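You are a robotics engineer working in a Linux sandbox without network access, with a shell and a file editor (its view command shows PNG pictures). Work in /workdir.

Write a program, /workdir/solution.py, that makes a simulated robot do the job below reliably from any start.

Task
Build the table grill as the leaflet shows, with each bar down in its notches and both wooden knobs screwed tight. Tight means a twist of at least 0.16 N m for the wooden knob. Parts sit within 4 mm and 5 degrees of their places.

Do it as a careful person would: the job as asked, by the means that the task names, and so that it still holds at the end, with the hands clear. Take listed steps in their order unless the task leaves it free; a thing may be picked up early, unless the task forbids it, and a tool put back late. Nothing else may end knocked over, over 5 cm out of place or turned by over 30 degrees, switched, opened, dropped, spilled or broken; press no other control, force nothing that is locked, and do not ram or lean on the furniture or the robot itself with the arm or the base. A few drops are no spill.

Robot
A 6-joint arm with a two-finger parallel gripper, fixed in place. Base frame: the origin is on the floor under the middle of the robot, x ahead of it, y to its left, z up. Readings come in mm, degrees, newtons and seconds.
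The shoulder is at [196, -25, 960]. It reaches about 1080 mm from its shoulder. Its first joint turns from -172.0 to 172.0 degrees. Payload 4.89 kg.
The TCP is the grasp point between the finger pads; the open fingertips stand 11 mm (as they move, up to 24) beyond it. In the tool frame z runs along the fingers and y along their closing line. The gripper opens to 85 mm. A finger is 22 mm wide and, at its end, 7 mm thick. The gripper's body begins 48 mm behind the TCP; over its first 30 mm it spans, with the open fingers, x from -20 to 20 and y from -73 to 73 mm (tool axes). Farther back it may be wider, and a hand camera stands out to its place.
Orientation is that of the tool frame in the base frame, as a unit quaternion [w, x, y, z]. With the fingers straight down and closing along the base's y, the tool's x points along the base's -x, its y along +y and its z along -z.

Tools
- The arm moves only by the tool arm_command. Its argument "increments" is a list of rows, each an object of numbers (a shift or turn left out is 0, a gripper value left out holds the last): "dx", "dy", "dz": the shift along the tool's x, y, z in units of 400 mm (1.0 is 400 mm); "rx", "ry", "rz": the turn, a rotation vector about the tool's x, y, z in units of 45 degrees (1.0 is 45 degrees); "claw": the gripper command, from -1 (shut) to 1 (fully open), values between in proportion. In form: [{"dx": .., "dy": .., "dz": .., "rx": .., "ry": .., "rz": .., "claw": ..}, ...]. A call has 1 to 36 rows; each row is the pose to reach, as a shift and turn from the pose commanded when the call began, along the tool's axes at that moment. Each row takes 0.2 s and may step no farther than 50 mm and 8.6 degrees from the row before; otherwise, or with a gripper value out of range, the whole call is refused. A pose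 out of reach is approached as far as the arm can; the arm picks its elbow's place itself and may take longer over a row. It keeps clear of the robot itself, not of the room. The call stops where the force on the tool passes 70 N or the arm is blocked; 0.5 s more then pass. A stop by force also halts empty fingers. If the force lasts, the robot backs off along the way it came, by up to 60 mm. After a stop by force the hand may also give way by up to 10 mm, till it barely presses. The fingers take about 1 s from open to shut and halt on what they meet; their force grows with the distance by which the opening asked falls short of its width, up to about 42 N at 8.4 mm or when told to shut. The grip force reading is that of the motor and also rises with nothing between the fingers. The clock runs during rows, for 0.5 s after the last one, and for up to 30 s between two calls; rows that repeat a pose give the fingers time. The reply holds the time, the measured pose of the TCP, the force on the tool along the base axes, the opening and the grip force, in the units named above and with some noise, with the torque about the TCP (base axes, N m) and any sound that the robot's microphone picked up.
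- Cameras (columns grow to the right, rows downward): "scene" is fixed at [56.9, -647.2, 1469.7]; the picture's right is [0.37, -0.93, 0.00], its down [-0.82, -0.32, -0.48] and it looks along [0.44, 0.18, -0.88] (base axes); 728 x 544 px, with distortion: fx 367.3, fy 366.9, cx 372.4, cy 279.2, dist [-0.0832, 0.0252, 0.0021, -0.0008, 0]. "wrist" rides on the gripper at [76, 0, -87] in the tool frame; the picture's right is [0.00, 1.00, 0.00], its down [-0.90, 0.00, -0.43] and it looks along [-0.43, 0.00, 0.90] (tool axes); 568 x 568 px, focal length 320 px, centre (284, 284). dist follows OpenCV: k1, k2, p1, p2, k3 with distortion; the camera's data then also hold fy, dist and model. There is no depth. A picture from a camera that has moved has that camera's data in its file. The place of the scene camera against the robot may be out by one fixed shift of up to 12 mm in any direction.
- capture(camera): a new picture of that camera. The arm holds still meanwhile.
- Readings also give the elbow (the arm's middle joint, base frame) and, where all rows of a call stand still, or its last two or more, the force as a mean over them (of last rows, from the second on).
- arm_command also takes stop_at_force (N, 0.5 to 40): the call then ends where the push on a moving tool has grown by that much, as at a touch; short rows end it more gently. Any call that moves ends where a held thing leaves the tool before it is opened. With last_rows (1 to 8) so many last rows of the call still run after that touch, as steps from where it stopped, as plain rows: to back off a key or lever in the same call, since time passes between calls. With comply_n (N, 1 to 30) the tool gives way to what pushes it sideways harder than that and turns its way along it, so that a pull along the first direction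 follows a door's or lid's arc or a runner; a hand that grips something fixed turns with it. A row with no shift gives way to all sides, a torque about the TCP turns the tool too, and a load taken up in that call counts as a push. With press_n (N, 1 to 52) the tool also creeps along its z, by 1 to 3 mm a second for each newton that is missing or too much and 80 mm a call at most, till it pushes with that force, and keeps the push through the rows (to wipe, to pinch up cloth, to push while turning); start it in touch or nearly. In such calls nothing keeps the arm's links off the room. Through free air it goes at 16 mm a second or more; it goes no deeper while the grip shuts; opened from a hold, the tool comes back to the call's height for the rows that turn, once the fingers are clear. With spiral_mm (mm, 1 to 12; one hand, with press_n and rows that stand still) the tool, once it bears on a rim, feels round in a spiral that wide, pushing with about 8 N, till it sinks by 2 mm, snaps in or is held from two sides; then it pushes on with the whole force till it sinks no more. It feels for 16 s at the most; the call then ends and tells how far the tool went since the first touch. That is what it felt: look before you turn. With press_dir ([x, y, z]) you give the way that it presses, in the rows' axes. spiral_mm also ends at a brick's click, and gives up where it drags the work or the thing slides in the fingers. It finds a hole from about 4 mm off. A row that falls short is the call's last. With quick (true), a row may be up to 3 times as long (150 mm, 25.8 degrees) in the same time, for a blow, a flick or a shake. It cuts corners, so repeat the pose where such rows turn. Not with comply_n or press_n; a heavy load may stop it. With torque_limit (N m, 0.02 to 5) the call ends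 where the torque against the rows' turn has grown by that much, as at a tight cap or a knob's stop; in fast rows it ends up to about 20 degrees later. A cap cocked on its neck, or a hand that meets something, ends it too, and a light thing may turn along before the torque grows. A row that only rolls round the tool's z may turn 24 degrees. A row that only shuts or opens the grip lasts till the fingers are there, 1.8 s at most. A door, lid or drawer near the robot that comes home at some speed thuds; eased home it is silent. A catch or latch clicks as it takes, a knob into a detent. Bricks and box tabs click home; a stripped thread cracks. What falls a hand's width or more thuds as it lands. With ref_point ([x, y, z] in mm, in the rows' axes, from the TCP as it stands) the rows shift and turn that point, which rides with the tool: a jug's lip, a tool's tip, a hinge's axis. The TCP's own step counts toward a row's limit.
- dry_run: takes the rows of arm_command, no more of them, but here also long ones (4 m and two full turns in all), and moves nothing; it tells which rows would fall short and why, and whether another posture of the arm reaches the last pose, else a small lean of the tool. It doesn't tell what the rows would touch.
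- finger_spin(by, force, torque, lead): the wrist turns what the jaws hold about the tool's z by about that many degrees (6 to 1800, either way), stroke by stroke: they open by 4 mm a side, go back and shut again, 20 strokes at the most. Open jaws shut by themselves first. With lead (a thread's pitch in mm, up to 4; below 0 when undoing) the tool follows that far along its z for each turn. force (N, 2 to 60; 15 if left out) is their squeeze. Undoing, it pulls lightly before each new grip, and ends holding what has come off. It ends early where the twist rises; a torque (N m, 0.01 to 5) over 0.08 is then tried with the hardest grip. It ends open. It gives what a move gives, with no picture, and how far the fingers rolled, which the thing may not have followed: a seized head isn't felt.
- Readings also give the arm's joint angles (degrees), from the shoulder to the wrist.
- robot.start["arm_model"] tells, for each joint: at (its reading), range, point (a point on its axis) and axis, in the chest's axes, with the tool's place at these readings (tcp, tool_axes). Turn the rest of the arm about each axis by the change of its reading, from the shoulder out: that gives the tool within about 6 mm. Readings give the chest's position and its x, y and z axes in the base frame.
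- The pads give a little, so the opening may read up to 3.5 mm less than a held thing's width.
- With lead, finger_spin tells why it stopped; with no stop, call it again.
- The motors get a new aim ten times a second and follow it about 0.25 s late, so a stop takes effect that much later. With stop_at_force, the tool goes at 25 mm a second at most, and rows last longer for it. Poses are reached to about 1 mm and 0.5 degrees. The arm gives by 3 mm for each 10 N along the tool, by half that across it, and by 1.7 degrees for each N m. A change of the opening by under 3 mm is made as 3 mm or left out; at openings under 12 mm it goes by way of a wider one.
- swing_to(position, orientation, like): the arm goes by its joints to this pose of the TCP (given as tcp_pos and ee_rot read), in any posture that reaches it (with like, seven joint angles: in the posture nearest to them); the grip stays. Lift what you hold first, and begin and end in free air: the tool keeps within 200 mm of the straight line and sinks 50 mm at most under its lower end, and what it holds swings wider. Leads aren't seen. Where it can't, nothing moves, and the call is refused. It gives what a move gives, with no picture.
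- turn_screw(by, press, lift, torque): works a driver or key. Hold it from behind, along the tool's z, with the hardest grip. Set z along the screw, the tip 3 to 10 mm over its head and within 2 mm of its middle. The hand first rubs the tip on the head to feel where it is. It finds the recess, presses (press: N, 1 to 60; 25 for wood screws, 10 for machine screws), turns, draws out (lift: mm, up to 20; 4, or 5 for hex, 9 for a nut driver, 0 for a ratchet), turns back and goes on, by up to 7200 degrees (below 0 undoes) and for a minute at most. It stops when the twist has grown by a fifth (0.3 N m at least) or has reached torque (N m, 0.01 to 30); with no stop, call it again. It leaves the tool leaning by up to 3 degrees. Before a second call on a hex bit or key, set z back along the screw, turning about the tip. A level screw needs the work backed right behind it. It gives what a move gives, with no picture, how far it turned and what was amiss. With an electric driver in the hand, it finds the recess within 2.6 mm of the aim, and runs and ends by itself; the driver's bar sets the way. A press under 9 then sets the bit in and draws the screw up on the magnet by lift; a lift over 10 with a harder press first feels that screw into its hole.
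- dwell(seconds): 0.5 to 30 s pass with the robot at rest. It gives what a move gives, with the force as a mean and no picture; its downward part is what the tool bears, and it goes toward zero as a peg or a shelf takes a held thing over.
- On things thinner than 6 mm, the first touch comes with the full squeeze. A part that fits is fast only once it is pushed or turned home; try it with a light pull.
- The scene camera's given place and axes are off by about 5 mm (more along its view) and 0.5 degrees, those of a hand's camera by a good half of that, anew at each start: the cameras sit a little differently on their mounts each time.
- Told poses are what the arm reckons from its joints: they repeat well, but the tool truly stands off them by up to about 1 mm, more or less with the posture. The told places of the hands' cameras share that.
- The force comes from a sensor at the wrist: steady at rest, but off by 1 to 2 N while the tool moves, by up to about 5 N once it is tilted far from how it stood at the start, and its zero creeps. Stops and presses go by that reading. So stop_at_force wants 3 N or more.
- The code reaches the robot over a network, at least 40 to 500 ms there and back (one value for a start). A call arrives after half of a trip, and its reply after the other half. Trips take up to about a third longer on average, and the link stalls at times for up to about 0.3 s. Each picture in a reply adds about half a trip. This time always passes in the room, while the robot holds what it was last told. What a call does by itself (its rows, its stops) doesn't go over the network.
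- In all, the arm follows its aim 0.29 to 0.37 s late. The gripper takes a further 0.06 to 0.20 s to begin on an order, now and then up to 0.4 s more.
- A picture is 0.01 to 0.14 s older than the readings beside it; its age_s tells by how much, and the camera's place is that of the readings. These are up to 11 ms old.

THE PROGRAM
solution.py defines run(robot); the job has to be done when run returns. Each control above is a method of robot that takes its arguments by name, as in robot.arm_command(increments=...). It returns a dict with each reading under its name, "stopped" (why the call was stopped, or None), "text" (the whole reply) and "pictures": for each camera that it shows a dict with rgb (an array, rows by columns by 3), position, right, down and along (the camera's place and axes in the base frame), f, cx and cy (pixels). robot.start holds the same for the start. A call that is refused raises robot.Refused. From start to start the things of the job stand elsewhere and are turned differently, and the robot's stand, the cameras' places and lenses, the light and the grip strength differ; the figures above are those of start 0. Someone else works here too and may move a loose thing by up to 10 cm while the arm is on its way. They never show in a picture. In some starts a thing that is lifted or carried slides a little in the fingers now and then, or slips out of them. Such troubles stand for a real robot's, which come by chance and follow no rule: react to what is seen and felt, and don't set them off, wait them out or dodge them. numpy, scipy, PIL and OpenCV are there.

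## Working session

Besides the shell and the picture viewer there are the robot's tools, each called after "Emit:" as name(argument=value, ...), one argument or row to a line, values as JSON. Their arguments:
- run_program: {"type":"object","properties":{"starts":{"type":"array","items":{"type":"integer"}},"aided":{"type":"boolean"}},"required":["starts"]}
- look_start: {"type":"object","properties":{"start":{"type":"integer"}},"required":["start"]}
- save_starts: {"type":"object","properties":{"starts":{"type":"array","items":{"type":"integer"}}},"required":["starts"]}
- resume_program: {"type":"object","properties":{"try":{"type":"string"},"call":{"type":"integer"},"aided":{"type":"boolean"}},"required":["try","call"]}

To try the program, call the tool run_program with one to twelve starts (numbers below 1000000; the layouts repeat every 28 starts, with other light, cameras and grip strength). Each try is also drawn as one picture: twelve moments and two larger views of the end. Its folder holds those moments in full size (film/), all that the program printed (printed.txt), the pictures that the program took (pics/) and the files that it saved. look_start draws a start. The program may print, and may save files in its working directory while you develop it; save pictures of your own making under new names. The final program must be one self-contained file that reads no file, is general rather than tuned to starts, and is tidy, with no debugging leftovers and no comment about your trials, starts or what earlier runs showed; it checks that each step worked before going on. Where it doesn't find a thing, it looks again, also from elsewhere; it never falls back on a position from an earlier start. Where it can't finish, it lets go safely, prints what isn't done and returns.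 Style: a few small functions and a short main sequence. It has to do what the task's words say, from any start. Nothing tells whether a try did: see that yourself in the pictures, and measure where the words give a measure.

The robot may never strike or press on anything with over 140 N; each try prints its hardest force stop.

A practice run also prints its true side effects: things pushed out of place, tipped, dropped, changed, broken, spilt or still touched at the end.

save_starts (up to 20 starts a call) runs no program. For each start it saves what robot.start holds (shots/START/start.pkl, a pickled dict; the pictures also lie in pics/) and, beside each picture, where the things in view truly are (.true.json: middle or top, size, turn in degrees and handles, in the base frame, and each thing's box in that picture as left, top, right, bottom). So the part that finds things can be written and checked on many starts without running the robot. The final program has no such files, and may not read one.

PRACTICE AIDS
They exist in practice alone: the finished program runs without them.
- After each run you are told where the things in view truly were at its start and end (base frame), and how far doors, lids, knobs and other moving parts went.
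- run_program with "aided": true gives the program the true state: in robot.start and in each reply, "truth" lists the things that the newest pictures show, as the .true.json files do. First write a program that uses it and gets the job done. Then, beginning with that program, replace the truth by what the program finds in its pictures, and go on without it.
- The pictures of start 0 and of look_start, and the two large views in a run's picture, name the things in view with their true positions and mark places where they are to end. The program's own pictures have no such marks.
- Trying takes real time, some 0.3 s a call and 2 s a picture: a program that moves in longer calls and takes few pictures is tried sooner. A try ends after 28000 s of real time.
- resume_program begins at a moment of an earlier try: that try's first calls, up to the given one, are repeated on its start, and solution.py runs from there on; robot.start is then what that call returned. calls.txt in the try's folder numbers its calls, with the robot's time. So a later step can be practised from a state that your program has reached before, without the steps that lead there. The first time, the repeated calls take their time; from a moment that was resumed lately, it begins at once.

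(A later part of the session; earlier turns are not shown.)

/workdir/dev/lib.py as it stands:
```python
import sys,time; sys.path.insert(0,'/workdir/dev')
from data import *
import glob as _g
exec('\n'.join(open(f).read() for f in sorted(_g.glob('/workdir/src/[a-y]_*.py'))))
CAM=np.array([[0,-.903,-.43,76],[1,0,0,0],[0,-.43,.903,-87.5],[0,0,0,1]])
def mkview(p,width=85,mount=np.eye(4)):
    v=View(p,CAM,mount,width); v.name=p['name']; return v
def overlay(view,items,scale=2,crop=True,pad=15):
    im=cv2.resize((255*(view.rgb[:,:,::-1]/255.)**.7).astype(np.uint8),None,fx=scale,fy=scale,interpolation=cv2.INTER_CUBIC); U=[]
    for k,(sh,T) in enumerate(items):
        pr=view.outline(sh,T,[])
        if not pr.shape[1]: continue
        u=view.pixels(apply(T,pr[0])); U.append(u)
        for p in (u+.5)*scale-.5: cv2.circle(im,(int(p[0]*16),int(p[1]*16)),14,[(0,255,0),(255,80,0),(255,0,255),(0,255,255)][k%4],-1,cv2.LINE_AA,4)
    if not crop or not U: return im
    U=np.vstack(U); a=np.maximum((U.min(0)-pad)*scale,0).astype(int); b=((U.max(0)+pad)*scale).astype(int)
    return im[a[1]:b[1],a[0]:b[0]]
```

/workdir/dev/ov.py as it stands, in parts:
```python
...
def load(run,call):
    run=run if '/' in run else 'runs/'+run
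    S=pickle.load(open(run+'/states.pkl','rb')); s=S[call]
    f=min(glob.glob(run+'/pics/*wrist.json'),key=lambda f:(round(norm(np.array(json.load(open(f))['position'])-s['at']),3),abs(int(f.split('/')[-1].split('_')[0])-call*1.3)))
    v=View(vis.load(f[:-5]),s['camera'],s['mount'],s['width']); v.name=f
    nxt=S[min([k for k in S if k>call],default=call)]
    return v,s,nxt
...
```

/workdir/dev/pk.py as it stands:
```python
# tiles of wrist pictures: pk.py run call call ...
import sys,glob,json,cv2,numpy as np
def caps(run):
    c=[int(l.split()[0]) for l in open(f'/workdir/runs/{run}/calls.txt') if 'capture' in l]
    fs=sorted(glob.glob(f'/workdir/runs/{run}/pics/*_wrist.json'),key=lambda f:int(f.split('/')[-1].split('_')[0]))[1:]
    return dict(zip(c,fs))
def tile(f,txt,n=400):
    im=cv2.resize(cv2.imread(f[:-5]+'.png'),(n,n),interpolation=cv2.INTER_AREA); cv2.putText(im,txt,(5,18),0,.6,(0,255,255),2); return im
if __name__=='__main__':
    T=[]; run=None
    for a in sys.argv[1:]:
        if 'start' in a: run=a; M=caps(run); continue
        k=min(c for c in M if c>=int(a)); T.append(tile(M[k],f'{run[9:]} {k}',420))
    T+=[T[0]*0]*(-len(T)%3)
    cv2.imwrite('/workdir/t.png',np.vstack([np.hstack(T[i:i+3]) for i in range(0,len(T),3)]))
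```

Emit:
run_program(
  starts=[1,2,3,4,5,6,7,8,9,10,11,12],
  aided=true,
)

```text
start 1: the program ran to its end; ended at 665 s after 151 calls; force stops 0; side effects: none; picture: runs/059_start1/film.png
truly, at the start (base frame, mm): grill firebox middle [877.0, 42.0, 793.0], turned 84.0 degrees; ash pan middle [736.0, 490.0, 759.0], turned 63.0 degrees; coal grate middle [1000.0, 471.0, 760.0], turned -143.0 degrees; notched comb middle [652.0, 114.0, 781.0], turned -88.0 degrees; notched comb middle [690.0, 115.0, 781.0], turned -88.0 degrees; grill bar middle [880.0, -195.0, 791.0], turned -93.0 degrees; grill bar middle [878.0, -233.0, 791.0], turned -93.0 degrees; grill bar middle [876.0, -271.0, 791.0], turned -93.0 degrees; grill bar middle [874.0, -309.0, 791.0], turned -93.0 degrees; grill bar middle [872.0, -347.0, 791.0], turned -93.0 degrees; grill bar middle [870.0, -385.0, 791.0], turned -93.0 degrees; drip cup middle [741.0, -229.0, 765.0], turned -104.0 degrees; fat gutter middle [659.0, -217.0, 759.0], turned 88.0 degrees; wooden knob middle [796.0, -458.0, 766.0], turned -7.0 degrees; wooden knob middle [713.0, -394.0, 766.0], turned -172.0 degrees; comb stand middle [671.0, 114.0, 758.0], turned -88.0 degrees
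truly, at the end (base frame, mm): grill firebox middle [877.0, 41.0, 793.0], turned 84.0 degrees; ash pan middle [748.0, 194.0, 805.0], turned 89.0 degrees; coal grate middle [1000.0, 471.0, 760.0], turned -143.0 degrees; notched comb middle [652.0, 114.0, 781.0], turned -88.0 degrees; notched comb middle [690.0, 115.0, 781.0], turned -88.0 degrees; grill bar middle [880.0, -195.0, 791.0], turned -93.0 degrees; grill bar middle [878.0, -233.0, 791.0], turned -93.0 degrees; grill bar middle [876.0, -271.0, 791.0], turned -93.0 degrees; grill bar middle [874.0, -309.0, 791.0], turned -93.0 degrees; grill bar middle [872.0, -347.0, 791.0], turned -93.0 degrees; grill bar middle [870.0, -385.0, 791.0], turned -93.0 degrees; drip cup middle [741.0, -229.0, 765.0], turned -104.0 degrees; fat gutter middle [659.0, -217.0, 759.0], turned 88.0 degrees; wooden knob middle [868.0, 201.0, 839.0], turned -135.0 degrees; wooden knob middle [836.0, -114.0, 839.0], turned -133.0 degrees; comb stand middle [671.0, 114.0, 758.0], turned -88.0 degrees
Setback: the hand was stopped, or lost its load, on its way
Setback: no ash pan could be found and grasped
aborted

start 2: the program ran to its end; ended at 657 s after 151 calls; force stops 0; side effects: none; picture: runs/059_start2/film.png
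truly, at the start (base frame, mm): grill firebox middle [880.0, 50.0, 793.0], turned -90.0 degrees; ash pan middle [772.0, 366.0, 759.0], turned 90.0 degrees; coal grate middle [995.0, 420.0, 760.0], turned -14.0 degrees; notched comb middle [685.0, 45.0, 781.0], turned -94.0 degrees; notched comb middle [723.0, 43.0, 781.0], turned -94.0 degrees; grill bar middle [931.0, -174.0, 791.0], turned -94.0 degrees; grill bar middle [928.0, -212.0, 791.0], turned -94.0 degrees; grill bar middle [926.0, -250.0, 791.0], turned -94.0 degrees; grill bar middle [924.0, -288.0, 791.0], turned -94.0 degrees; grill bar middle [921.0, -326.0, 791.0], turned -94.0 degrees; grill bar middle [919.0, -363.0, 791.0], turned -94.0 degrees; drip cup middle [762.0, -178.0, 765.0], turned 147.0 degrees; fat gutter middle [669.0, -231.0, 759.0], turned -87.0 degrees; wooden knob middle [780.0, -328.0, 766.0], turned 27.0 degrees; wooden knob middle [804.0, -458.0, 766.0], turned -60.0 degrees
truly, at the end (base frame, mm): grill firebox middle [881.0, 50.0, 793.0], turned -90.0 degrees; ash pan middle [778.0, 109.0, 816.0], turned 94.0 degrees; coal grate middle [995.0, 420.0, 760.0], turned -14.0 degrees; notched comb middle [685.0, 45.0, 781.0], turned -93.0 degrees; notched comb middle [721.0, 43.0, 782.0], turned -93.0 degrees; grill bar middle [931.0, -174.0, 791.0], turned -94.0 degrees; grill bar middle [928.0, -212.0, 791.0], turned -94.0 degrees; grill bar middle [926.0, -250.0, 791.0], turned -94.0 degrees; grill bar middle [924.0, -288.0, 791.0], turned -94.0 degrees; grill bar middle [921.0, -326.0, 791.0], turned -94.0 degrees; grill bar middle [919.0, -363.0, 791.0], turned -94.0 degrees; drip cup middle [762.0, -178.0, 765.0], turned 147.0 degrees; fat gutter middle [669.0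, -231.0, 759.0], turned -87.0 degrees; wooden knob middle [906.0, 208.0, 839.0], turned -69.0 degrees; wooden knob middle [904.0, -108.0, 839.0], turned -99.0 degrees; comb stand middle [704.0, 44.0, 758.0], turned -93.0 degrees
Setback: the hand was stopped, or lost its load, on its way
Setback: no ash pan could be found and grasped
aborted

start 3: the program ran to its end; ended at 801 s after 182 calls; force stops 0; side effects: none; picture: runs/059_start3/film.png
truly, at the start (base frame, mm): grill firebox middle [859.0, 146.0, 793.0], turned -85.0 degrees; ash pan middle [721.0, 452.0, 759.0], turned -89.0 degrees; coal grate middle [902.0, 507.0, 760.0], turned -91.0 degrees; notched comb middle [621.0, 182.0, 781.0], turned -89.0 degrees; notched comb middle [659.0, 183.0, 781.0], turned -89.0 degrees; grill bar middle [856.0, -82.0, 791.0], turned -89.0 degrees; grill bar middle [857.0, -120.0, 791.0], turned -89.0 degrees; grill bar middle [858.0, -158.0, 791.0], turned -89.0 degrees; grill bar middle [859.0, -196.0, 791.0], turned -89.0 degrees; grill bar middle [860.0, -234.0, 791.0], turned -89.0 degrees; grill bar middle [861.0, -272.0, 791.0], turned -89.0 degrees; drip cup middle [812.0, -364.0, 765.0], turned 44.0 degrees; fat gutter middle [639.0, -153.0, 759.0], turned -96.0 degrees; wooden knob middle [727.0, -326.0, 766.0], turned -14.0 degrees; wooden knob middle [708.0, -98.0, 766.0], turned 115.0 degrees
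truly, at the end (base frame, mm): grill firebox middle [859.0, 144.0, 793.0], turned -85.0 degrees; ash pan middle [730.0, 179.0, 802.0], turned -81.0 degrees; coal grate middle [902.0, 507.0, 760.0], turned -91.0 degrees; notched comb middle [621.0, 182.0, 781.0], turned -89.0 degrees; notched comb middle [659.0, 183.0, 781.0], turned -89.0 degrees; grill bar middle [856.0, -82.0, 791.0], turned -89.0 degrees; grill bar middle [857.0, -120.0, 791.0], turned -89.0 degrees; grill bar middle [858.0, -158.0, 791.0], turned -89.0 degrees; grill bar middle [859.0, -196.0, 791.0], turned -89.0 degrees; grill bar middle [860.0, -234.0, 791.0], turned -89.0 degrees; grill bar middle [861.0, -272.0, 791.0], turned -89.0 degrees; drip cup middle [812.0, -364.0, 765.0], turned 44.0 degrees; fat gutter middle [639.0, -153.0, 759.0], turned -96.0 degrees; wooden knob middle [896.0, -11.0, 839.0], turned -104.0 degrees; wooden knob middle [870.0, 304.0, 839.0], turned -68.0 degrees; comb stand middle [640.0, 182.0, 758.0], turned -89.0 degrees
Setback: the hand was stopped, or lost its load, on its way
Setback: no ash pan could be found and grasped
aborted

start 4: the program ran to its end; ended at 849 s after 223 calls; force stops 0; side effects: none; picture: runs/059_start4/film.png
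truly, at the start (base frame, mm): grill firebox middle [771.0, 219.0, 793.0], turned 76.0 degrees; ash pan middle [607.0, 540.0, 759.0], turned -89.0 degrees; coal grate middle [823.0, 543.0, 760.0], turned -165.0 degrees; notched comb middle [546.0, 277.0, 781.0], turned -105.0 degrees; notched comb middle [583.0, 267.0, 781.0], turned -105.0 degrees; grill bar middle [792.0, -33.0, 791.0], turned -85.0 degrees; grill bar middle [795.0, -70.0, 791.0], turned -85.0 degrees; grill bar middle [798.0, -108.0, 791.0], turned -85.0 degrees; grill bar middle [801.0, -146.0, 791.0], turned -85.0 degrees; grill bar middle [805.0, -184.0, 791.0], turned -85.0 degrees; grill bar middle [808.0, -222.0, 791.0], turned -85.0 degrees; drip cup middle [594.0, -140.0, 765.0], turned 176.0 degrees; fat gutter middle [524.0, -59.0, 759.0], turned 84.0 degrees; wooden knob middle [604.0, -38.0, 766.0], turned -138.0 degrees; wooden knob middle [599.0, -213.0, 766.0], turned 131.0 degrees; bar rack middle [800.0, -127.0, 775.0], turned -85.0 degrees
truly, at the end (base frame, mm): grill firebox middle [771.0, 218.0, 793.0], turned 76.0 degrees; ash pan middle [666.0, 384.0, 804.0], turned -101.0 degrees; coal grate middle [823.0, 543.0, 760.0], turned -165.0 degrees; notched comb middle [545.0, 277.0, 781.0], turned -104.0 degrees; notched comb middle [580.0, 268.0, 781.0], turned -104.0 degrees; grill bar middle [792.0, -33.0, 791.0], turned -85.0 degrees; grill bar middle [795.0, -70.0, 791.0], turned -85.0 degrees; grill bar middle [798.0, -108.0, 791.0], turned -85.0 degrees; grill bar middle [801.0, -146.0, 791.0], turned -85.0 degrees; grill bar middle [805.0, -184.0, 791.0], turned -85.0 degrees; grill bar middle [808.0, -222.0, 791.0], turned -85.0 degrees; drip cup middle [594.0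, -140.0, 765.0], turned 176.0 degrees; fat gutter middle [524.0, -59.0, 759.0], turned 84.0 degrees; wooden knob middle [708.0, 71.0, 839.0], turned -144.0 degrees; wooden knob middle [787.0, 377.0, 839.0], turned -160.0 degrees; comb stand middle [563.0, 272.0, 758.0], turned -104.0 degrees
Setback: the hand was stopped, or lost its load, on its way
Setback: the hand was stopped, or lost its load, on its way
Setback: no ash pan could be found and grasped
aborted

start 5: the program ran to its end; ended at 1082 s after 271 calls; force stops 0; side effects: grill coal grate was dropped, not set down; grill pan was dropped, not set down; picture: runs/059_start5/film.png
truly, at the start (base frame, mm): grill firebox middle [789.0, 195.0, 793.0], turned -91.0 degrees; ash pan middle [704.0, 575.0, 759.0], turned 78.0 degrees; coal grate middle [896.0, 568.0, 760.0], turned -75.0 degrees; notched comb middle [597.0, 247.0, 781.0], turned -77.0 degrees; notched comb middle [634.0, 255.0, 781.0], turned -77.0 degrees; grill bar middle [908.0, -69.0, 791.0], turned -93.0 degrees; grill bar middle [906.0, -107.0, 791.0], turned -93.0 degrees; grill bar middle [904.0, -145.0, 791.0], turned -93.0 degrees; grill bar middle [902.0, -183.0, 791.0], turned -93.0 degrees; grill bar middle [900.0, -221.0, 791.0], turned -93.0 degrees; grill bar middle [899.0, -259.0, 791.0], turned -93.0 degrees; drip cup middle [926.0, 99.0, 765.0], turned 86.0 degrees; fat gutter middle [629.0, -63.0, 759.0], turned -108.0 degrees; wooden knob middle [596.0, -244.0, 766.0], turned 130.0 degrees; wooden knob middle [680.0, -219.0, 766.0], turned 161.0 degrees
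truly, at the end (base frame, mm): grill firebox middle [789.0, 194.0, 793.0], turned -92.0 degrees; ash pan middle [814.0, 194.0, 791.0], turned 89.0 degrees; coal grate middle [814.0, 193.0, 813.0], turned -91.0 degrees; notched comb middle [597.0, 247.0, 781.0], turned -77.0 degrees; notched comb middle [632.0, 252.0, 781.0], turned -77.0 degrees; grill bar middle [908.0, -69.0, 791.0], turned -93.0 degrees; grill bar middle [906.0, -107.0, 791.0], turned -93.0 degrees; grill bar middle [904.0, -145.0, 791.0], turned -93.0 degrees; grill bar middle [902.0, -183.0, 791.0], turned -93.0 degrees; grill bar middle [900.0, -221.0, 791.0], turned -93.0 degrees; grill bar middle [899.0, -259.0, 791.0], turned -93.0 degrees; drip cup middle [926.0, 99.0, 765.0], turned 86.0 degrees; fat gutter middle [629.0, -63.0, 759.0], turned -108.0 degrees; wooden knob middle [809.0, 35.0, 839.0], turned -130.0 degrees; wooden knob middle [818.0, 351.0, 839.0], turned 136.0 degrees; comb stand middle [615.0, 251.0, 758.0], turned -77.0 degrees
Setback: the hand was stopped, or lost its load, on its way
Setback: the hand was stopped, or lost its load, on its way
Setback: the hand was stopped, or lost its load, on its way
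Setback: the hand was stopped, or lost its load, on its way
Setback: the hand was stopped, or lost its load, on its way
Setback: the hand was stopped, or lost its load, on its way

start 6: the program ran to its end; ended at 1022 s after 267 calls; force stops 0; side effects: grill coal grate was dropped, not set down; grill pan was dropped, not set down; picture: runs/059_start6/film.png
truly, at the start (base frame, mm): grill firebox middle [832.0, 201.0, 793.0], turned -79.0 degrees; ash pan middle [642.0, 584.0, 759.0], turned -65.0 degrees; coal grate middle [886.0, 563.0, 760.0], turned 16.0 degrees; notched comb middle [603.0, 231.0, 781.0], turned -100.0 degrees; notched comb middle [641.0, 224.0, 781.0], turned -100.0 degrees; grill bar middle [810.0, -35.0, 791.0], turned -90.0 degrees; grill bar middle [810.0, -73.0, 791.0], turned -90.0 degrees; grill bar middle [810.0, -111.0, 791.0], turned -90.0 degrees; grill bar middle [810.0, -149.0, 791.0], turned -90.0 degrees; grill bar middle [810.0, -187.0, 791.0], turned -90.0 degrees; grill bar middle [810.0, -225.0, 791.0], turned -90.0 degrees; drip cup middle [649.0, 7.0, 765.0], turned 149.0 degrees; fat gutter middle [590.0, -120.0, 759.0], turned -86.0 degrees; wooden knob middle [662.0, -130.0, 772.0], turned -108.0 degrees; wooden knob middle [713.0, -345.0, 766.0], turned 19.0 degrees; comb stand middle [622.0, 227.0, 758.0], turned -100.0 degrees
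truly, at the end (base frame, mm): grill firebox middle [832.0, 201.0, 793.0], turned -80.0 degrees; ash pan middle [856.0, 205.0, 791.0], turned 100.0 degrees; coal grate middle [857.0, 206.0, 813.0], turned -79.0 degrees; notched comb middle [603.0, 231.0, 781.0], turned -100.0 degrees; notched comb middle [641.0, 224.0, 781.0], turned -100.0 degrees; grill bar middle [810.0, -35.0, 791.0], turned -90.0 degrees; grill bar middle [810.0, -73.0, 791.0], turned -90.0 degrees; grill bar middle [810.0, -111.0, 791.0], turned -90.0 degrees; grill bar middle [810.0, -149.0, 791.0], turned -90.0 degrees; grill bar middle [810.0, -187.0, 791.0], turned -90.0 degrees; grill bar middle [810.0, -225.0, 791.0], turned -90.0 degrees; drip cup middle [649.0, 7.0, 765.0], turned 149.0 degrees; fat gutter middle [590.0, -120.0, 759.0], turned -86.0 degrees; wooden knob middle [884.0, 50.0, 839.0], turned -87.0 degrees; wooden knob middle [828.0, 361.0, 839.0], turned -68.0 degrees; comb stand middle [622.0, 227.0, 758.0], turned -100.0 degrees
Setback: the hand was stopped, or lost its load, on its way
Setback: the hand was stopped, or lost its load, on its way
Setback: the hand was stopped, or lost its load, on its way
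Setback: the hand was stopped, or lost its load, on its way
Setback: the hand was stopped, or lost its load, on its way
Setback: the hand was stopped, or lost its load, on its way

start 7: the program ran to its end; ended at 1146 s after 294 calls; force stops 0; side effects: grill pan was dropped, not set down; grill coal grate was dropped, not set down; picture: runs/059_start7/film.png
truly, at the start (base frame, mm): grill firebox middle [908.0, 142.0, 793.0], turned -90.0 degrees; ash pan middle [724.0, 469.0, 759.0], turned -89.0 degrees; coal grate middle [936.0, 462.0, 760.0], turned -90.0 degrees; notched comb middle [723.0, 153.0, 781.0], turned -90.0 degrees; notched comb middle [761.0, 154.0, 781.0], turned -90.0 degrees; grill bar middle [945.0, -85.0, 791.0], turned -90.0 degrees; grill bar middle [945.0, -123.0, 791.0], turned -90.0 degrees; grill bar middle [945.0, -161.0, 791.0], turned -90.0 degrees; grill bar middle [945.0, -199.0, 791.0], turned -90.0 degrees; grill bar middle [945.0, -237.0, 791.0], turned -90.0 degrees; grill bar middle [945.0, -275.0, 791.0], turned -90.0 degrees; drip cup middle [775.0, -80.0, 765.0], turned -85.0 degrees; fat gutter middle [693.0, -169.0, 759.0], turned -90.0 degrees; wooden knob middle [772.0, -235.0, 766.0], turned -2.0 degrees; wooden knob middle [699.0, -13.0, 766.0], turned -67.0 degrees
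truly, at the end (base frame, mm): grill firebox middle [888.0, 139.0, 793.0], turned -84.0 degrees; ash pan middle [912.0, 142.0, 791.0], turned 96.0 degrees; coal grate middle [712.0, 246.0, 805.0], turned -138.0 degrees; notched comb middle [721.0, 117.0, 781.0], turned -89.0 degrees; notched comb middle [761.0, 151.0, 781.0], turned -89.0 degrees; grill bar middle [945.0, -85.0, 791.0], turned -90.0 degrees; grill bar middle [945.0, -123.0, 791.0], turned -90.0 degrees; grill bar middle [945.0, -161.0, 791.0], turned -90.0 degrees; grill bar middle [945.0, -199.0, 791.0], turned -90.0 degrees; grill bar middle [945.0, -237.0, 791.0], turned -90.0 degrees; grill bar middle [945.0, -275.0, 791.0], turned -90.0 degrees; drip cup middle [775.0, -80.0, 765.0], turned -85.0 degrees; fat gutter middle [693.0, -169.0, 759.0], turned -90.0 degrees; wooden knob middle [931.0, -15.0, 839.0], turned -95.0 degrees; wooden knob middle [895.0, 299.0, 839.0], turned 179.0 degrees; comb stand middle [742.0, 154.0, 758.0], turned -89.0 degrees
Setback: the hand was stopped, or lost its load, on its way
Setback: the hand was stopped, or lost its load, on its way
Setback: the hand was stopped, or lost its load, on its way
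Setback: the hand was stopped, or lost its load, on its way
Setback: the hand was stopped, or lost its load, on its way
Setback: no coal grate could be found and grasped
aborted

start 8: the program ran to its end; ended at 1242 s after 367 calls; force stops 0; side effects: grill pan was dropped, not set down; grill coal grate was dropped, not set down; picture: runs/059_start8/film.png
truly, at the start (base frame, mm): grill firebox middle [846.0, 207.0, 793.0], turned -99.0 degrees; ash pan middle [637.0, 521.0, 759.0], turned -96.0 degrees; coal grate middle [800.0, 545.0, 760.0], turned -88.0 degrees; notched comb middle [608.0, 203.0, 781.0], turned -94.0 degrees; notched comb middle [646.0, 201.0, 781.0], turned -94.0 degrees; grill bar middle [877.0, -57.0, 791.0], turned -93.0 degrees; grill bar middle [875.0, -95.0, 791.0], turned -93.0 degrees; grill bar middle [873.0, -133.0, 791.0], turned -93.0 degrees; grill bar middle [871.0, -171.0, 791.0], turned -93.0 degrees; grill bar middle [869.0, -209.0, 791.0], turned -93.0 degrees; grill bar middle [867.0, -247.0, 791.0], turned -93.0 degrees; drip cup middle [667.0, -284.0, 765.0], turned 149.0 degrees; fat gutter middle [595.0, -120.0, 759.0], turned -90.0 degrees; wooden knob middle [640.0, 31.0, 766.0], turned 141.0 degrees; wooden knob middle [712.0, -174.0, 766.0], turned 82.0 degrees
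truly, at the end (base frame, mm): grill firebox middle [846.0, 200.0, 793.0], turned -94.0 degrees; ash pan middle [870.0, 198.0, 791.0], turned -94.0 degrees; coal grate middle [870.0, 197.0, 813.0], turned -94.0 degrees; notched comb middle [608.0, 203.0, 781.0], turned -93.0 degrees; notched comb middle [644.0, 188.0, 781.0], turned -93.0 degrees; grill bar middle [877.0, -57.0, 791.0], turned -93.0 degrees; grill bar middle [875.0, -95.0, 791.0], turned -93.0 degrees; grill bar middle [873.0, -133.0, 791.0], turned -93.0 degrees; grill bar middle [871.0, -171.0, 791.0], turned -93.0 degrees; grill bar middle [869.0, -209.0, 791.0], turned -93.0 degrees; grill bar middle [867.0, -247.0, 791.0], turned -93.0 degrees; drip cup middle [667.0, -284.0, 765.0], turned 149.0 degrees; fat gutter middle [595.0, -120.0, 759.0], turned -90.0 degrees; wooden knob middle [882.0, 355.0, 839.0], turned -153.0 degrees; wooden knob middle [858.0, 40.0, 839.0], turned -139.0 degrees; comb stand middle [626.0, 202.0, 758.0], turned -93.0 degrees
Setback: the hand was stopped, or lost its load, on its way
Setback: the hand was stopped, or lost its load, on its way
Setback: the hand was stopped, or lost its load, on its way
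Setback: the hand was stopped, or lost its load, on its way
Setback: the hand was stopped, or lost its load, on its way
Setback: the hand was stopped, or lost its load, on its way

start 9: the program ran to its end; ended at 1117 s after 296 calls; force stops 0; side effects: none; picture: runs/059_start9/film.png
truly, at the start (base frame, mm): grill firebox middle [838.0, 168.0, 793.0], turned -97.0 degrees; ash pan middle [661.0, 493.0, 759.0], turned -86.0 degrees; coal grate middle [893.0, 523.0, 760.0], turned 79.0 degrees; notched comb middle [572.0, 142.0, 781.0], turned -88.0 degrees; notched comb middle [610.0, 143.0, 781.0], turned -88.0 degrees; grill bar middle [822.0, -82.0, 791.0], turned -78.0 degrees; grill bar middle [830.0, -120.0, 791.0], turned -78.0 degrees; grill bar middle [838.0, -157.0, 791.0], turned -78.0 degrees; grill bar middle [846.0, -194.0, 791.0], turned -78.0 degrees; grill bar middle [853.0, -231.0, 791.0], turned -78.0 degrees; grill bar middle [861.0, -268.0, 791.0], turned -78.0 degrees; drip cup middle [661.0, 24.0, 765.0], turned 1.0 degrees; fat gutter middle [586.0, -179.0, 759.0], turned -86.0 degrees; wooden knob middle [682.0, -328.0, 766.0], turned 108.0 degrees; wooden knob middle [802.0, -384.0, 766.0], turned -2.0 degrees
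truly, at the end (base frame, mm): grill firebox middle [838.0, 168.0, 793.0], turned -97.0 degrees; ash pan middle [862.0, 166.0, 791.0], turned -97.0 degrees; coal grate middle [862.0, 165.0, 813.0], turned 83.0 degrees; notched comb middle [572.0, 142.0, 781.0], turned -88.0 degrees; notched comb middle [610.0, 143.0, 781.0], turned -88.0 degrees; grill bar middle [822.0, -82.0, 791.0], turned -78.0 degrees; grill bar middle [830.0, -120.0, 791.0], turned -78.0 degrees; grill bar middle [838.0, -157.0, 791.0], turned -78.0 degrees; grill bar middle [846.0, -194.0, 791.0], turned -78.0 degrees; grill bar middle [853.0, -231.0, 791.0], turned -78.0 degrees; grill bar middle [861.0, -268.0, 791.0], turned -78.0 degrees; drip cup middle [661.0, 24.0, 765.0], turned 1.0 degrees; fat gutter middle [586.0, -179.0, 759.0], turned -86.0 degrees; wooden knob middle [882.0, 322.0, 839.0], turned -160.0 degrees; wooden knob middle [843.0, 8.0, 839.0], turned -97.0 degrees; comb stand middle [591.0, 142.0, 758.0], turned -88.0 degrees
Setback: the hand was stopped, or lost its load, on its way
Setback: the hand was stopped, or lost its load, on its way
Setback: the hand was stopped, or lost its load, on its way
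Setback: the hand was stopped, or lost its load, on its way
Setback: the hand was stopped, or lost its load, on its way
Setback: the hand was stopped, or lost its load, on its way

start 10: the program ran to its end; ended at 1215 s after 337 calls; force stops 0; side effects: none; picture: runs/059_start10/film.png
truly, at the start (base frame, mm): grill firebox middle [731.0, 100.0, 793.0], turned -90.0 degrees; ash pan middle [618.0, 436.0, 759.0], turned 122.0 degrees; coal grate middle [834.0, 425.0, 760.0], turned -76.0 degrees; notched comb middle [530.0, 166.0, 781.0], turned -83.0 degrees; notched comb middle [568.0, 170.0, 781.0], turned -83.0 degrees; grill bar middle [758.0, -126.0, 791.0], turned -92.0 degrees; grill bar middle [757.0, -164.0, 791.0], turned -92.0 degrees; grill bar middle [756.0, -202.0, 791.0], turned -92.0 degrees; grill bar middle [755.0, -240.0, 791.0], turned -92.0 degrees; grill bar middle [753.0, -278.0, 791.0], turned -92.0 degrees; grill bar middle [752.0, -316.0, 791.0], turned -92.0 degrees; drip cup middle [560.0, -19.0, 765.0], turned -170.0 degrees; fat gutter middle [553.0, -234.0, 759.0], turned 87.0 degrees; wooden knob middle [907.0, -313.0, 766.0], turned 136.0 degrees; wooden knob middle [619.0, -129.0, 766.0], turned 63.0 degrees; comb stand middle [549.0, 168.0, 758.0], turned -83.0 degrees
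truly, at the end (base frame, mm): grill firebox middle [730.0, 99.0, 793.0], turned -90.0 degrees; ash pan middle [755.0, 100.0, 791.0], turned 90.0 degrees; coal grate middle [755.0, 99.0, 813.0], turned 90.0 degrees; notched comb middle [530.0, 166.0, 781.0], turned -83.0 degrees; notched comb middle [568.0, 170.0, 781.0], turned -83.0 degrees; grill bar middle [758.0, -126.0, 791.0], turned -92.0 degrees; grill bar middle [757.0, -164.0, 791.0], turned -92.0 degrees; grill bar middle [756.0, -202.0, 791.0], turned -92.0 degrees; grill bar middle [755.0, -240.0, 791.0], turned -92.0 degrees; grill bar middle [753.0, -278.0, 791.0], turned -92.0 degrees; grill bar middle [752.0, -316.0, 791.0], turned -92.0 degrees; drip cup middle [560.0, -19.0, 765.0], turned -170.0 degrees; fat gutter middle [553.0, -234.0, 759.0], turned 87.0 degrees; wooden knob middle [755.0, -59.0, 839.0], turned -90.0 degrees; wooden knob middle [755.0, 257.0, 839.0], turned 137.0 degrees; comb stand middle [549.0, 168.0, 758.0], turned -83.0 degrees
Setback: the hand was stopped, or lost its load, on its way
Setback: the hand was stopped, or lost its load, on its way
Setback: the hand was stopped, or lost its load, on its way
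Setback: the hand was stopped, or lost its load, on its way
Setback: the hand was stopped, or lost its load, on its way
Setback: the hand was stopped, or lost its load, on its way

start 11: the program ran to its end; ended at 1209 s after 315 calls; force stops 0; side effects: grill pan was dropped, not set down; grill coal grate was dropped, not set down; picture: runs/059_start11/film.png
truly, at the start (base frame, mm): grill firebox middle [829.0, 157.0, 793.0], turned -89.0 degrees; ash pan middle [698.0, 515.0, 759.0], turned -85.0 degrees; coal grate middle [915.0, 489.0, 760.0], turned 64.0 degrees; notched comb middle [652.0, 55.0, 781.0], turned -79.0 degrees; notched comb middle [689.0, 62.0, 781.0], turned -79.0 degrees; grill bar middle [919.0, -91.0, 791.0], turned -105.0 degrees; grill bar middle [909.0, -128.0, 791.0], turned -105.0 degrees; grill bar middle [898.0, -164.0, 791.0], turned -105.0 degrees; grill bar middle [888.0, -201.0, 791.0], turned -105.0 degrees; grill bar middle [878.0, -237.0, 791.0], turned -105.0 degrees; grill bar middle [868.0, -274.0, 791.0], turned -105.0 degrees; drip cup middle [736.0, -193.0, 765.0], turned 169.0 degrees; fat gutter middle [629.0, -209.0, 759.0], turned 93.0 degrees; wooden knob middle [855.0, -361.0, 766.0], turned -159.0 degrees
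truly, at the end (base frame, mm): grill firebox middle [828.0, 155.0, 793.0], turned -89.0 degrees; ash pan middle [853.0, 156.0, 791.0], turned -89.0 degrees; coal grate middle [853.0, 155.0, 813.0], turned 91.0 degrees; notched comb middle [652.0, 55.0, 781.0], turned -79.0 degrees; notched comb middle [689.0, 62.0, 781.0], turned -79.0 degrees; grill bar middle [919.0, -91.0, 791.0], turned -105.0 degrees; grill bar middle [909.0, -128.0, 791.0], turned -105.0 degrees; grill bar middle [898.0, -164.0, 791.0], turned -105.0 degrees; grill bar middle [888.0, -201.0, 791.0], turned -105.0 degrees; grill bar middle [878.0, -237.0, 791.0], turned -105.0 degrees; grill bar middle [868.0, -274.0, 791.0], turned -105.0 degrees; drip cup middle [736.0, -193.0, 765.0], turned 169.0 degrees; fat gutter middle [629.0, -209.0, 759.0], turned 93.0 degrees; wooden knob middle [851.0, 313.0, 839.0], turned -66.0 degrees; wooden knob middle [855.0, -3.0, 839.0], turned 83.0 degrees; comb stand middle [671.0, 58.0, 758.0], turned -79.0 degrees
Setback: the hand was stopped, or lost its load, on its way
Setback: the hand was stopped, or lost its load, on its way
Setback: the hand was stopped, or lost its load, on its way
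Setback: the hand was stopped, or lost its load, on its way
Setback: the hand was stopped, or lost its load, on its way
Setback: the hand was stopped, or lost its load, on its way

start 12: the program ran to its end; ended at 1391 s after 431 calls; force stops 0; side effects: none; picture: runs/059_start12/film.png
truly, at the start (base frame, mm): grill firebox middle [715.0, 209.0, 793.0], turned -87.0 degrees; ash pan middle [603.0, 598.0, 759.0], turned 102.0 degrees; coal grate middle [864.0, 537.0, 760.0], turned 157.0 degrees; notched comb middle [522.0, 154.0, 781.0], turned -87.0 degrees; notched comb middle [560.0, 155.0, 781.0], turned -87.0 degrees; grill bar middle [840.0, -72.0, 791.0], turned -94.0 degrees; grill bar middle [837.0, -110.0, 791.0], turned -94.0 degrees; grill bar middle [834.0, -148.0, 791.0], turned -94.0 degrees; grill bar middle [831.0, -186.0, 791.0], turned -94.0 degrees; grill bar middle [829.0, -224.0, 791.0], turned -94.0 degrees; grill bar middle [826.0, -262.0, 791.0], turned -94.0 degrees; drip cup middle [863.0, 119.0, 765.0], turned 139.0 degrees; fat gutter middle [527.0, -126.0, 759.0], turned -83.0 degrees; wooden knob middle [683.0, -105.0, 766.0], turned -37.0 degrees; wooden knob middle [654.0, -226.0, 766.0], turned -126.0 degrees; comb stand middle [541.0, 154.0, 758.0], turned -87.0 degrees
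truly, at the end (base frame, mm): grill firebox middle [715.0, 208.0, 793.0], turned -87.0 degrees; ash pan middle [740.0, 210.0, 791.0], turned 93.0 degrees; coal grate middle [740.0, 209.0, 813.0], turned -87.0 degrees; notched comb middle [522.0, 154.0, 781.0], turned -87.0 degrees; notched comb middle [560.0, 155.0, 781.0], turned -87.0 degrees; grill bar middle [840.0, -72.0, 791.0], turned -94.0 degrees; grill bar middle [837.0, -110.0, 791.0], turned -94.0 degrees; grill bar middle [834.0, -148.0, 791.0], turned -94.0 degrees; drip cup middle [863.0, 119.0, 765.0], turned 139.0 degrees; fat gutter middle [527.0, -126.0, 759.0], turned -83.0 degrees; wooden knob middle [733.0, 367.0, 839.0], turned -73.0 degrees; wooden knob middle [747.0, 52.0, 839.0], turned -133.0 degrees; comb stand middle [541.0, 154.0, 758.0], turned -87.0 degrees; leaflet middle [1026.0, 178.0, 883.0], turned -90.0 degrees; bar rack middle [833.0, -167.0, 775.0], turned -94.0 degrees
Setback: the hand was stopped, or lost its load, on its way
Setback: the hand was stopped, or lost its load, on its way
Setback: the ash pan didn't go into its seat
Setback: the ash pan didn't go into its seat
Setback: the hand was stopped, or lost its load, on its way
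Setback: the hand was stopped, or lost its load, on its way
Setback: the hand was stopped, or lost its load, on its way
Setback: the hand was stopped, or lost its load, on its way
```

```bash
cd /workdir; for s in 1 2 3 4 5 6 7 8 9 10 11 12; do echo "== $s"; grep -E 'pan:|grate:' runs/059_start$s/brief.txt | sed 's/the hand was stopped, or lost its load, on its way//; s/\[[0-9]* [^]]*heard[^]]*\]//g' | cut -c1-170; done
```

```text
== 1
94 pan: DROP108 !!108  
108 pan: TUM unseen SEEK TUM TUM !!151 no ash pan could be found and grasped ABORT 
== 2
94 pan: DROP108 !!108  
108 pan: TUM unseen SEEK TUM TUM !!151 no ash pan could be found and grasped ABORT 
== 3
125 pan: DROP139 !!139  
139 pan: TUM unseen SEEK TUM TUM !!182 no ash pan could be found and grasped ABORT 
== 4
94 pan:  DROP108 !!108  
108 pan: TUM[-318.5,194.6,18.3],tilt27/10 TUM unseen SEEK TUM TUM[-1.7,2.2,0.3],tilt27/27 TUM[-0.9,1.4,-0.6],tilt27/27 DROP174 !!174  
174 pan: TUM[-351.5,148.6,11.5],tilt46/15 TUM unseen SEEK TUM TUM !!223 no ash pan could be found and grasped ABORT 
== 5
94 pan:  DROP108 !!108  
108 pan: TUM[-0.2,-0.7,0.5],tilt0/1 TUM[-0.3,-0.7,1.1],tilt0/1 DROP132 !!132  
132 pan: TUM[0.1,-0.7,0.3],tilt0/1 TUM[-0.3,-0.5,1.3],tilt0/1 z30.0 
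161 grate:  DROP175 !!175  
175 grate: TUM[0.1,-0.3,-0.1],tilt0/1 TUM[0.2,-0.,-0.4],tilt0/1 DROP199 !!199  
199 grate: TUM[0.5,-0.4,-0.5],tilt0/1 DROP218 !!218  
218 grate: TUM[0.3,-0.8,-0.6],tilt0/1 TUM[0.,-0.6,-0.1],tilt0/1 DROP242 !!242  
242 grate: TUM[-0.1,-0.3,-0.7],tilt0/1 TUM[0.1,-0.3,-0.6],tilt0/1 z53.0 
== 6
94 pan:  DROP108 !!108  
108 pan: TUM[-0.1,-1.2,0.6],tilt0/1 TUM[-0.5,-1.3,-0.],tilt0/1 DROP132 !!132  
132 pan: TUM[0.4,0.1,-0.9],tilt27/26 TUM[-0.2,0.8,-1.4],tilt27/26 SLID78/89(-1,0,-5,0,0,0) z32.7 
162 grate: DROP176 !!176  
176 grate: TUM[0.4,-1.1,-1.7],tilt30/31  DROP194 !!194  
194 grate: TUM[0.2,-0.9,-1.4],tilt17/18 TUM[0.,-1.1,-1.3],tilt17/17 DROP219 !!219  
219 grate: TUM[0.,-0.7,-1.5],tilt0/1  DROP238 !!238  
238 grate: TUM[-0.,-1.,-1.6],tilt0/1 TUM[0.1,-1.1,-1.7],tilt0/1 z53.0 
== 7
127 pan:  DROP141 !!141  
141 pan: TUM[-0.4,2.,-0.2],tilt0/1 TUM[-0.5,1.7,0.1],tilt0/1 DROP165 !!165  
165 pan: TUM[-0.7,1.8,-0.4],tilt22/22 TUM[-0.9,2.4,-0.3],tilt22/22 SLID81/89(0,0,-5,0,0,0) z32.7 
194 grate:  DROP208 !!208  
208 grate: TUM[-0.9,2.,-1.5],tilt0/1 DROP227 !!227  
227 grate: TUM[-0.7,0.9,-1.1],tilt17/17 TUM[-0.5,0.9,-1.3],tilt17/17 DROP251 !!251  
251 grate: TUM unseen SEEK TUM TUM !!294 no coal grate could be found and grasped ABORT 
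== 8
116 pan: DROP130 !!130  
130 pan: TUM unseen SEEK TUM TUM[3.5,-0.8,5.4],tilt41/37 TUM[-0.8,-1.,-0.],tilt41/40  DROP190 !!190  
190 pan: TUM unseen SEEK TUM TUM[3.1,-0.1,2.],tilt38/35 TUM[0.2,-1.2,-0.4],tilt38/38 z32.3 
256 grate:  DROP270 !!270  
270 grate: TUM[-0.1,-0.9,-0.4],tilt0/1  DROP288 !!288  
288 grate: TUM[0.3,-0.6,-0.5],tilt0/1 TUM[0.3,-0.7,-0.7],tilt0/1 DROP312 !!312  
312 grate: TUM[0.7,-0.5,-0.8],tilt0/1 TUM[0.5,-0.6,-0.1],tilt0/1 DROP337 !!337  
337 grate: TUM[0.2,-0.6,-0.9],tilt0/1 TUM[-0.3,-0.5,-0.9],tilt0/1 z52.9 
== 9
95 pan: DROP109 !!109  
109 pan: TUM unseen SEEK TUM[0.5,-0.7,-0.6],tilt0/1 TUM[0.7,-0.9,0.1],tilt0/1 DROP151 !!151  
151 pan: TUM[0.8,-0.8,-0.2],tilt0/1 TUM[0.6,-0.4,0.5],tilt0/1 z31.3 
181 grate: DROP195 !!195  
195 grate: TUM[1.,-1.8,-0.3],tilt25/25 TUM[1.3,-1.3,-0.5],tilt25/25 DROP219 !!219  
219 grate: TUM[-11.8,6.4,-5.2],tilt19/19 TUM[1.,-1.3,-0.8],tilt19/19 DROP243 !!243  
243 grate: TUM[1.1,-1.4,-0.6],tilt19/19 TUM[1.1,-1.3,-0.5],tilt19/19 DROP267 !!267  
267 grate: TUM[1.4,-1.5,-0.4],tilt20/20 TUM[1.3,-1.5,-0.6],tilt20/20 z53.8 
== 10
113 pan: DROP127 !!127  
127 pan: TUM unseen SEEK TUM[0.1,-0.8,-1.1],tilt26/26 TUM[-0.2,-1.1,0.1],tilt26/26 DROP169 !!169  
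169 pan: TUM[5.1,-11.3,3.3],tilt12/9 TUM[0.3,-2.2,0.2],tilt12/11 SLID83/90(0,0,-5,0,0,0) z33.1 
198 grate: DROP212 !!212  
212 grate: TUM[-0.,-1.8,-1.4],tilt0/1 TUM[-0.4,-1.3,-1.2],tilt0/1 DROP236 !!236  
236 grate: TUM unseen SEEK TUM TUM[0.5,-0.5,-2.8],tilt32/32 TUM[0.6,-0.8,-1.6],tilt32/32 DROP296 !!296  
296 grate: TUM[0.5,-1.5,-1.9],tilt12/12 DROP314 !!314  
314 grate: TUM[0.8,-1.4,-1.8],tilt11/11 z53.9 
== 11
132 pan:  DROP146 !!146  
146 pan: TUM[-1.,1.,1.3],tilt0/1 TUM[-1.1,1.1,1.1],tilt0/1  DROP170 !!170  
170 pan: TUM[-0.7,0.4,0.7],tilt0/1 TUM[-1.3,0.5,1.1],tilt0/1 H72/77(0,0,-4,0,-2,0) z30.4 
199 grate: DROP213 !!213  
213 grate: TUM[-1.,0.8,-0.4],tilt0/1 TUM[-0.9,0.8,-0.5],tilt0/1 DROP237 !!237  
237 grate: TUM[-1.2,0.4,-1.2],tilt0/1 TUM[-1.2,0.8,-0.6],tilt0/1  DROP261 !!261  
261 grate: TUM[-1.5,0.3,-0.3],tilt0/1 TUM[-1.4,0.7,-0.9],tilt0/1  DROP286 !!286  
286 grate: TUM[-1.2,0.6,-0.9],tilt0/1 TUM[-1.5,0.7,-0.6],tilt0/1 z52.9 
== 12
94 pan: DROP108 !!108  
108 pan: TUM[0.9,-1.1,0.],tilt0/1 TUM[0.3,-0.8,1.6],tilt0/1 DROP133 !!133  
133 pan: TUM[0.4,-0.,-1.5],tilt24/24 TUM[0.3,-0.3,-0.],tilt24/24 !!186 the ash pan didn't go into its seat 
186 pan: SETDOWN z44.3 TUM[0.3,-0.5,-0.],tilt24/24 !!240 the ash pan didn't go into its seat 
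240 pan: SETDOWN z43.9 TUM[0.5,-0.9,-0.3],tilt24/24 z32.0 
282 grate: DROP296 !!296  
296 grate: TUM[1.1,-1.3,-1.2],tilt0/1 DROP316 !!316  
316 grate: TUM unseen SEEK TUM TUM[1.,-1.5,-2.2],tilt32/32 TUM[1.,-1.7,-1.],tilt32/32 DROP377 !!377  
377 grate: TUM[1.6,-1.6,-1.8],tilt0/1 TUM[1.1,-1.4,-0.8],tilt0/1 DROP401 !!401  
401 grate: TUM[0.8,-1.2,-1.7],tilt0/1 TUM[0.6,-1.1,-1.2],tilt0/1 z53.0 
```

```bash
cd /workdir; python dev/pk.py 059_start1 112 114 116 059_start2 112 114 116 059_start3 143 145 059_start4 112 200 059_start7 255 257; python - <<'E'
import pickle
for s,k in((1,112),(2,112),(3,143),(4,200),(7,255)):
    S=pickle.load(open(f'/workdir/runs/059_start{s}/states.pkl','rb')); k=min(c for c in S if c>=k)
    print(s,k,[t for t in S[k]['truth'] if t['name']==('coal grate' if s==7 else 'ash pan')],[p[:3,3].round() for n,p,*_ in S[k]['things'] if n==('coal grate' if s==7 else 'ash pan')])
E
cat dev/ds.py
```

```text
1 113 [{'name': 'ash pan', 'centre': [748.0, 194.0, 805.0], 'size': [200.0, 129.0, 19.0], 'yaw': 89.0, 'tilt': 48, 'foot_top_z': [750.0, 859.0]}] [array([838.,  41., 752.])]
2 113 [{'name': 'ash pan', 'centre': [778.0, 109.0, 816.0], 'size': [200.0, 129.0, 19.0], 'yaw': 94.0, 'tilt': 52, 'foot_top_z': [750.0, 883.0]}] [array([872.,  48., 752.])]
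3 144 [{'name': 'ash pan', 'centre': [730.0, 179.0, 802.0], 'size': [200.0, 129.0, 19.0], 'yaw': -81.0, 'tilt': 44, 'foot_top_z': [750.0, 853.0]}] [array([856., 142., 751.])]
4 201 [{'name': 'ash pan', 'centre': [666.0, 384.0, 804.0], 'size': [200.0, 129.0, 19.0], 'yaw': -101.0, 'tilt': 46, 'foot_top_z': [750.0, 858.0]}] [array([1020.,  236.,  783.])]
7 256 [{'name': 'coal grate', 'centre': [716.0, 263.0, 805.0], 'size': [226.0, 130.0, 21.0], 'yaw': -154.0, 'tilt': 47, 'foot_top_z': [750.0, 860.0]}] [array([796., 240., 784.])]
from lib import *
import pickle,re,functools
np.set_printoptions(precision=1,suppress=True,linewidth=200)
NAMES={'grill firebox':'firebox','wooden knob':'knob','fat gutter':'gutter','notched comb':'comb','grill bar':'bar'}
@functools.lru_cache(None)
def runinfo(run):
    S=pickle.load(open(f'runs/{run}/states.pkl','rb'))
    fs=sorted(glob.glob(f'runs/{run}/pics/*wrist.json'),key=lambda f:int(f.split('/')[-1].split('_')[0]))
    P=[np.array(json.load(open(f))['position']) for f in fs]; out={}; i=0
    for k in S:
        j=next((j for j in range(i,len(fs)) if norm(P[j]-S[k]['at'])<1e-3),None)
        if j is not None: out[k]=fs[j]; i=j+1
    return S,out,[l.split() for l in open(f'runs/{run}/log.txt')]
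def view(run,k):
    S,F,_=runinfo(run); s=S[k]; v=View(vis.load(F[k][:-5]),s['camera'],s['mount'],s['width']); v.name=F[k]; return v
def bench_at(run,k):
    s=runinfo(run)[0][k]; b=Bench.__new__(Bench); b.things=[]; b.held=None; b.level=s['level']; b.camera=s['camera']; b.mount=s['mount']; b.ground=np.zeros((0,2))
    for n,T,seat,grip in s['things']:
        t=b.add(n,T); t.seat=seat
    b.box=b.things[0]
    S=runinfo(run)[0]; s0=next(S[j] for j in S if len(S[j]['things'])>8)
    b.ground=np.vstack([apply(T,SHAPES[n].points)[:,:2] for n,T,_,_ in s0['things'] if n not in('firebox','leaflet','rack','stand')])
    return b
def centre(name,T): return apply(T,(0,0,11.5) if name=='bar' else SHAPES[name].middle)
def true_of(s,name,T):
    c=centre(name,T); L=[t for t in s['truth'] if NAMES.get(t['name'],t['name'])==name]
    return min(L,key=lambda t:norm(c-t['centre'])) if L else None
def err(s,name,T):
    t=true_of(s,name,T); return np.array(t['centre'])-centre(name,T) if t else np.full(3,np.nan)
RUNS=[f'024_start{s}' for s in (0,1,5,6,7,12,16,22)]+['020_start10','020_start18']
```

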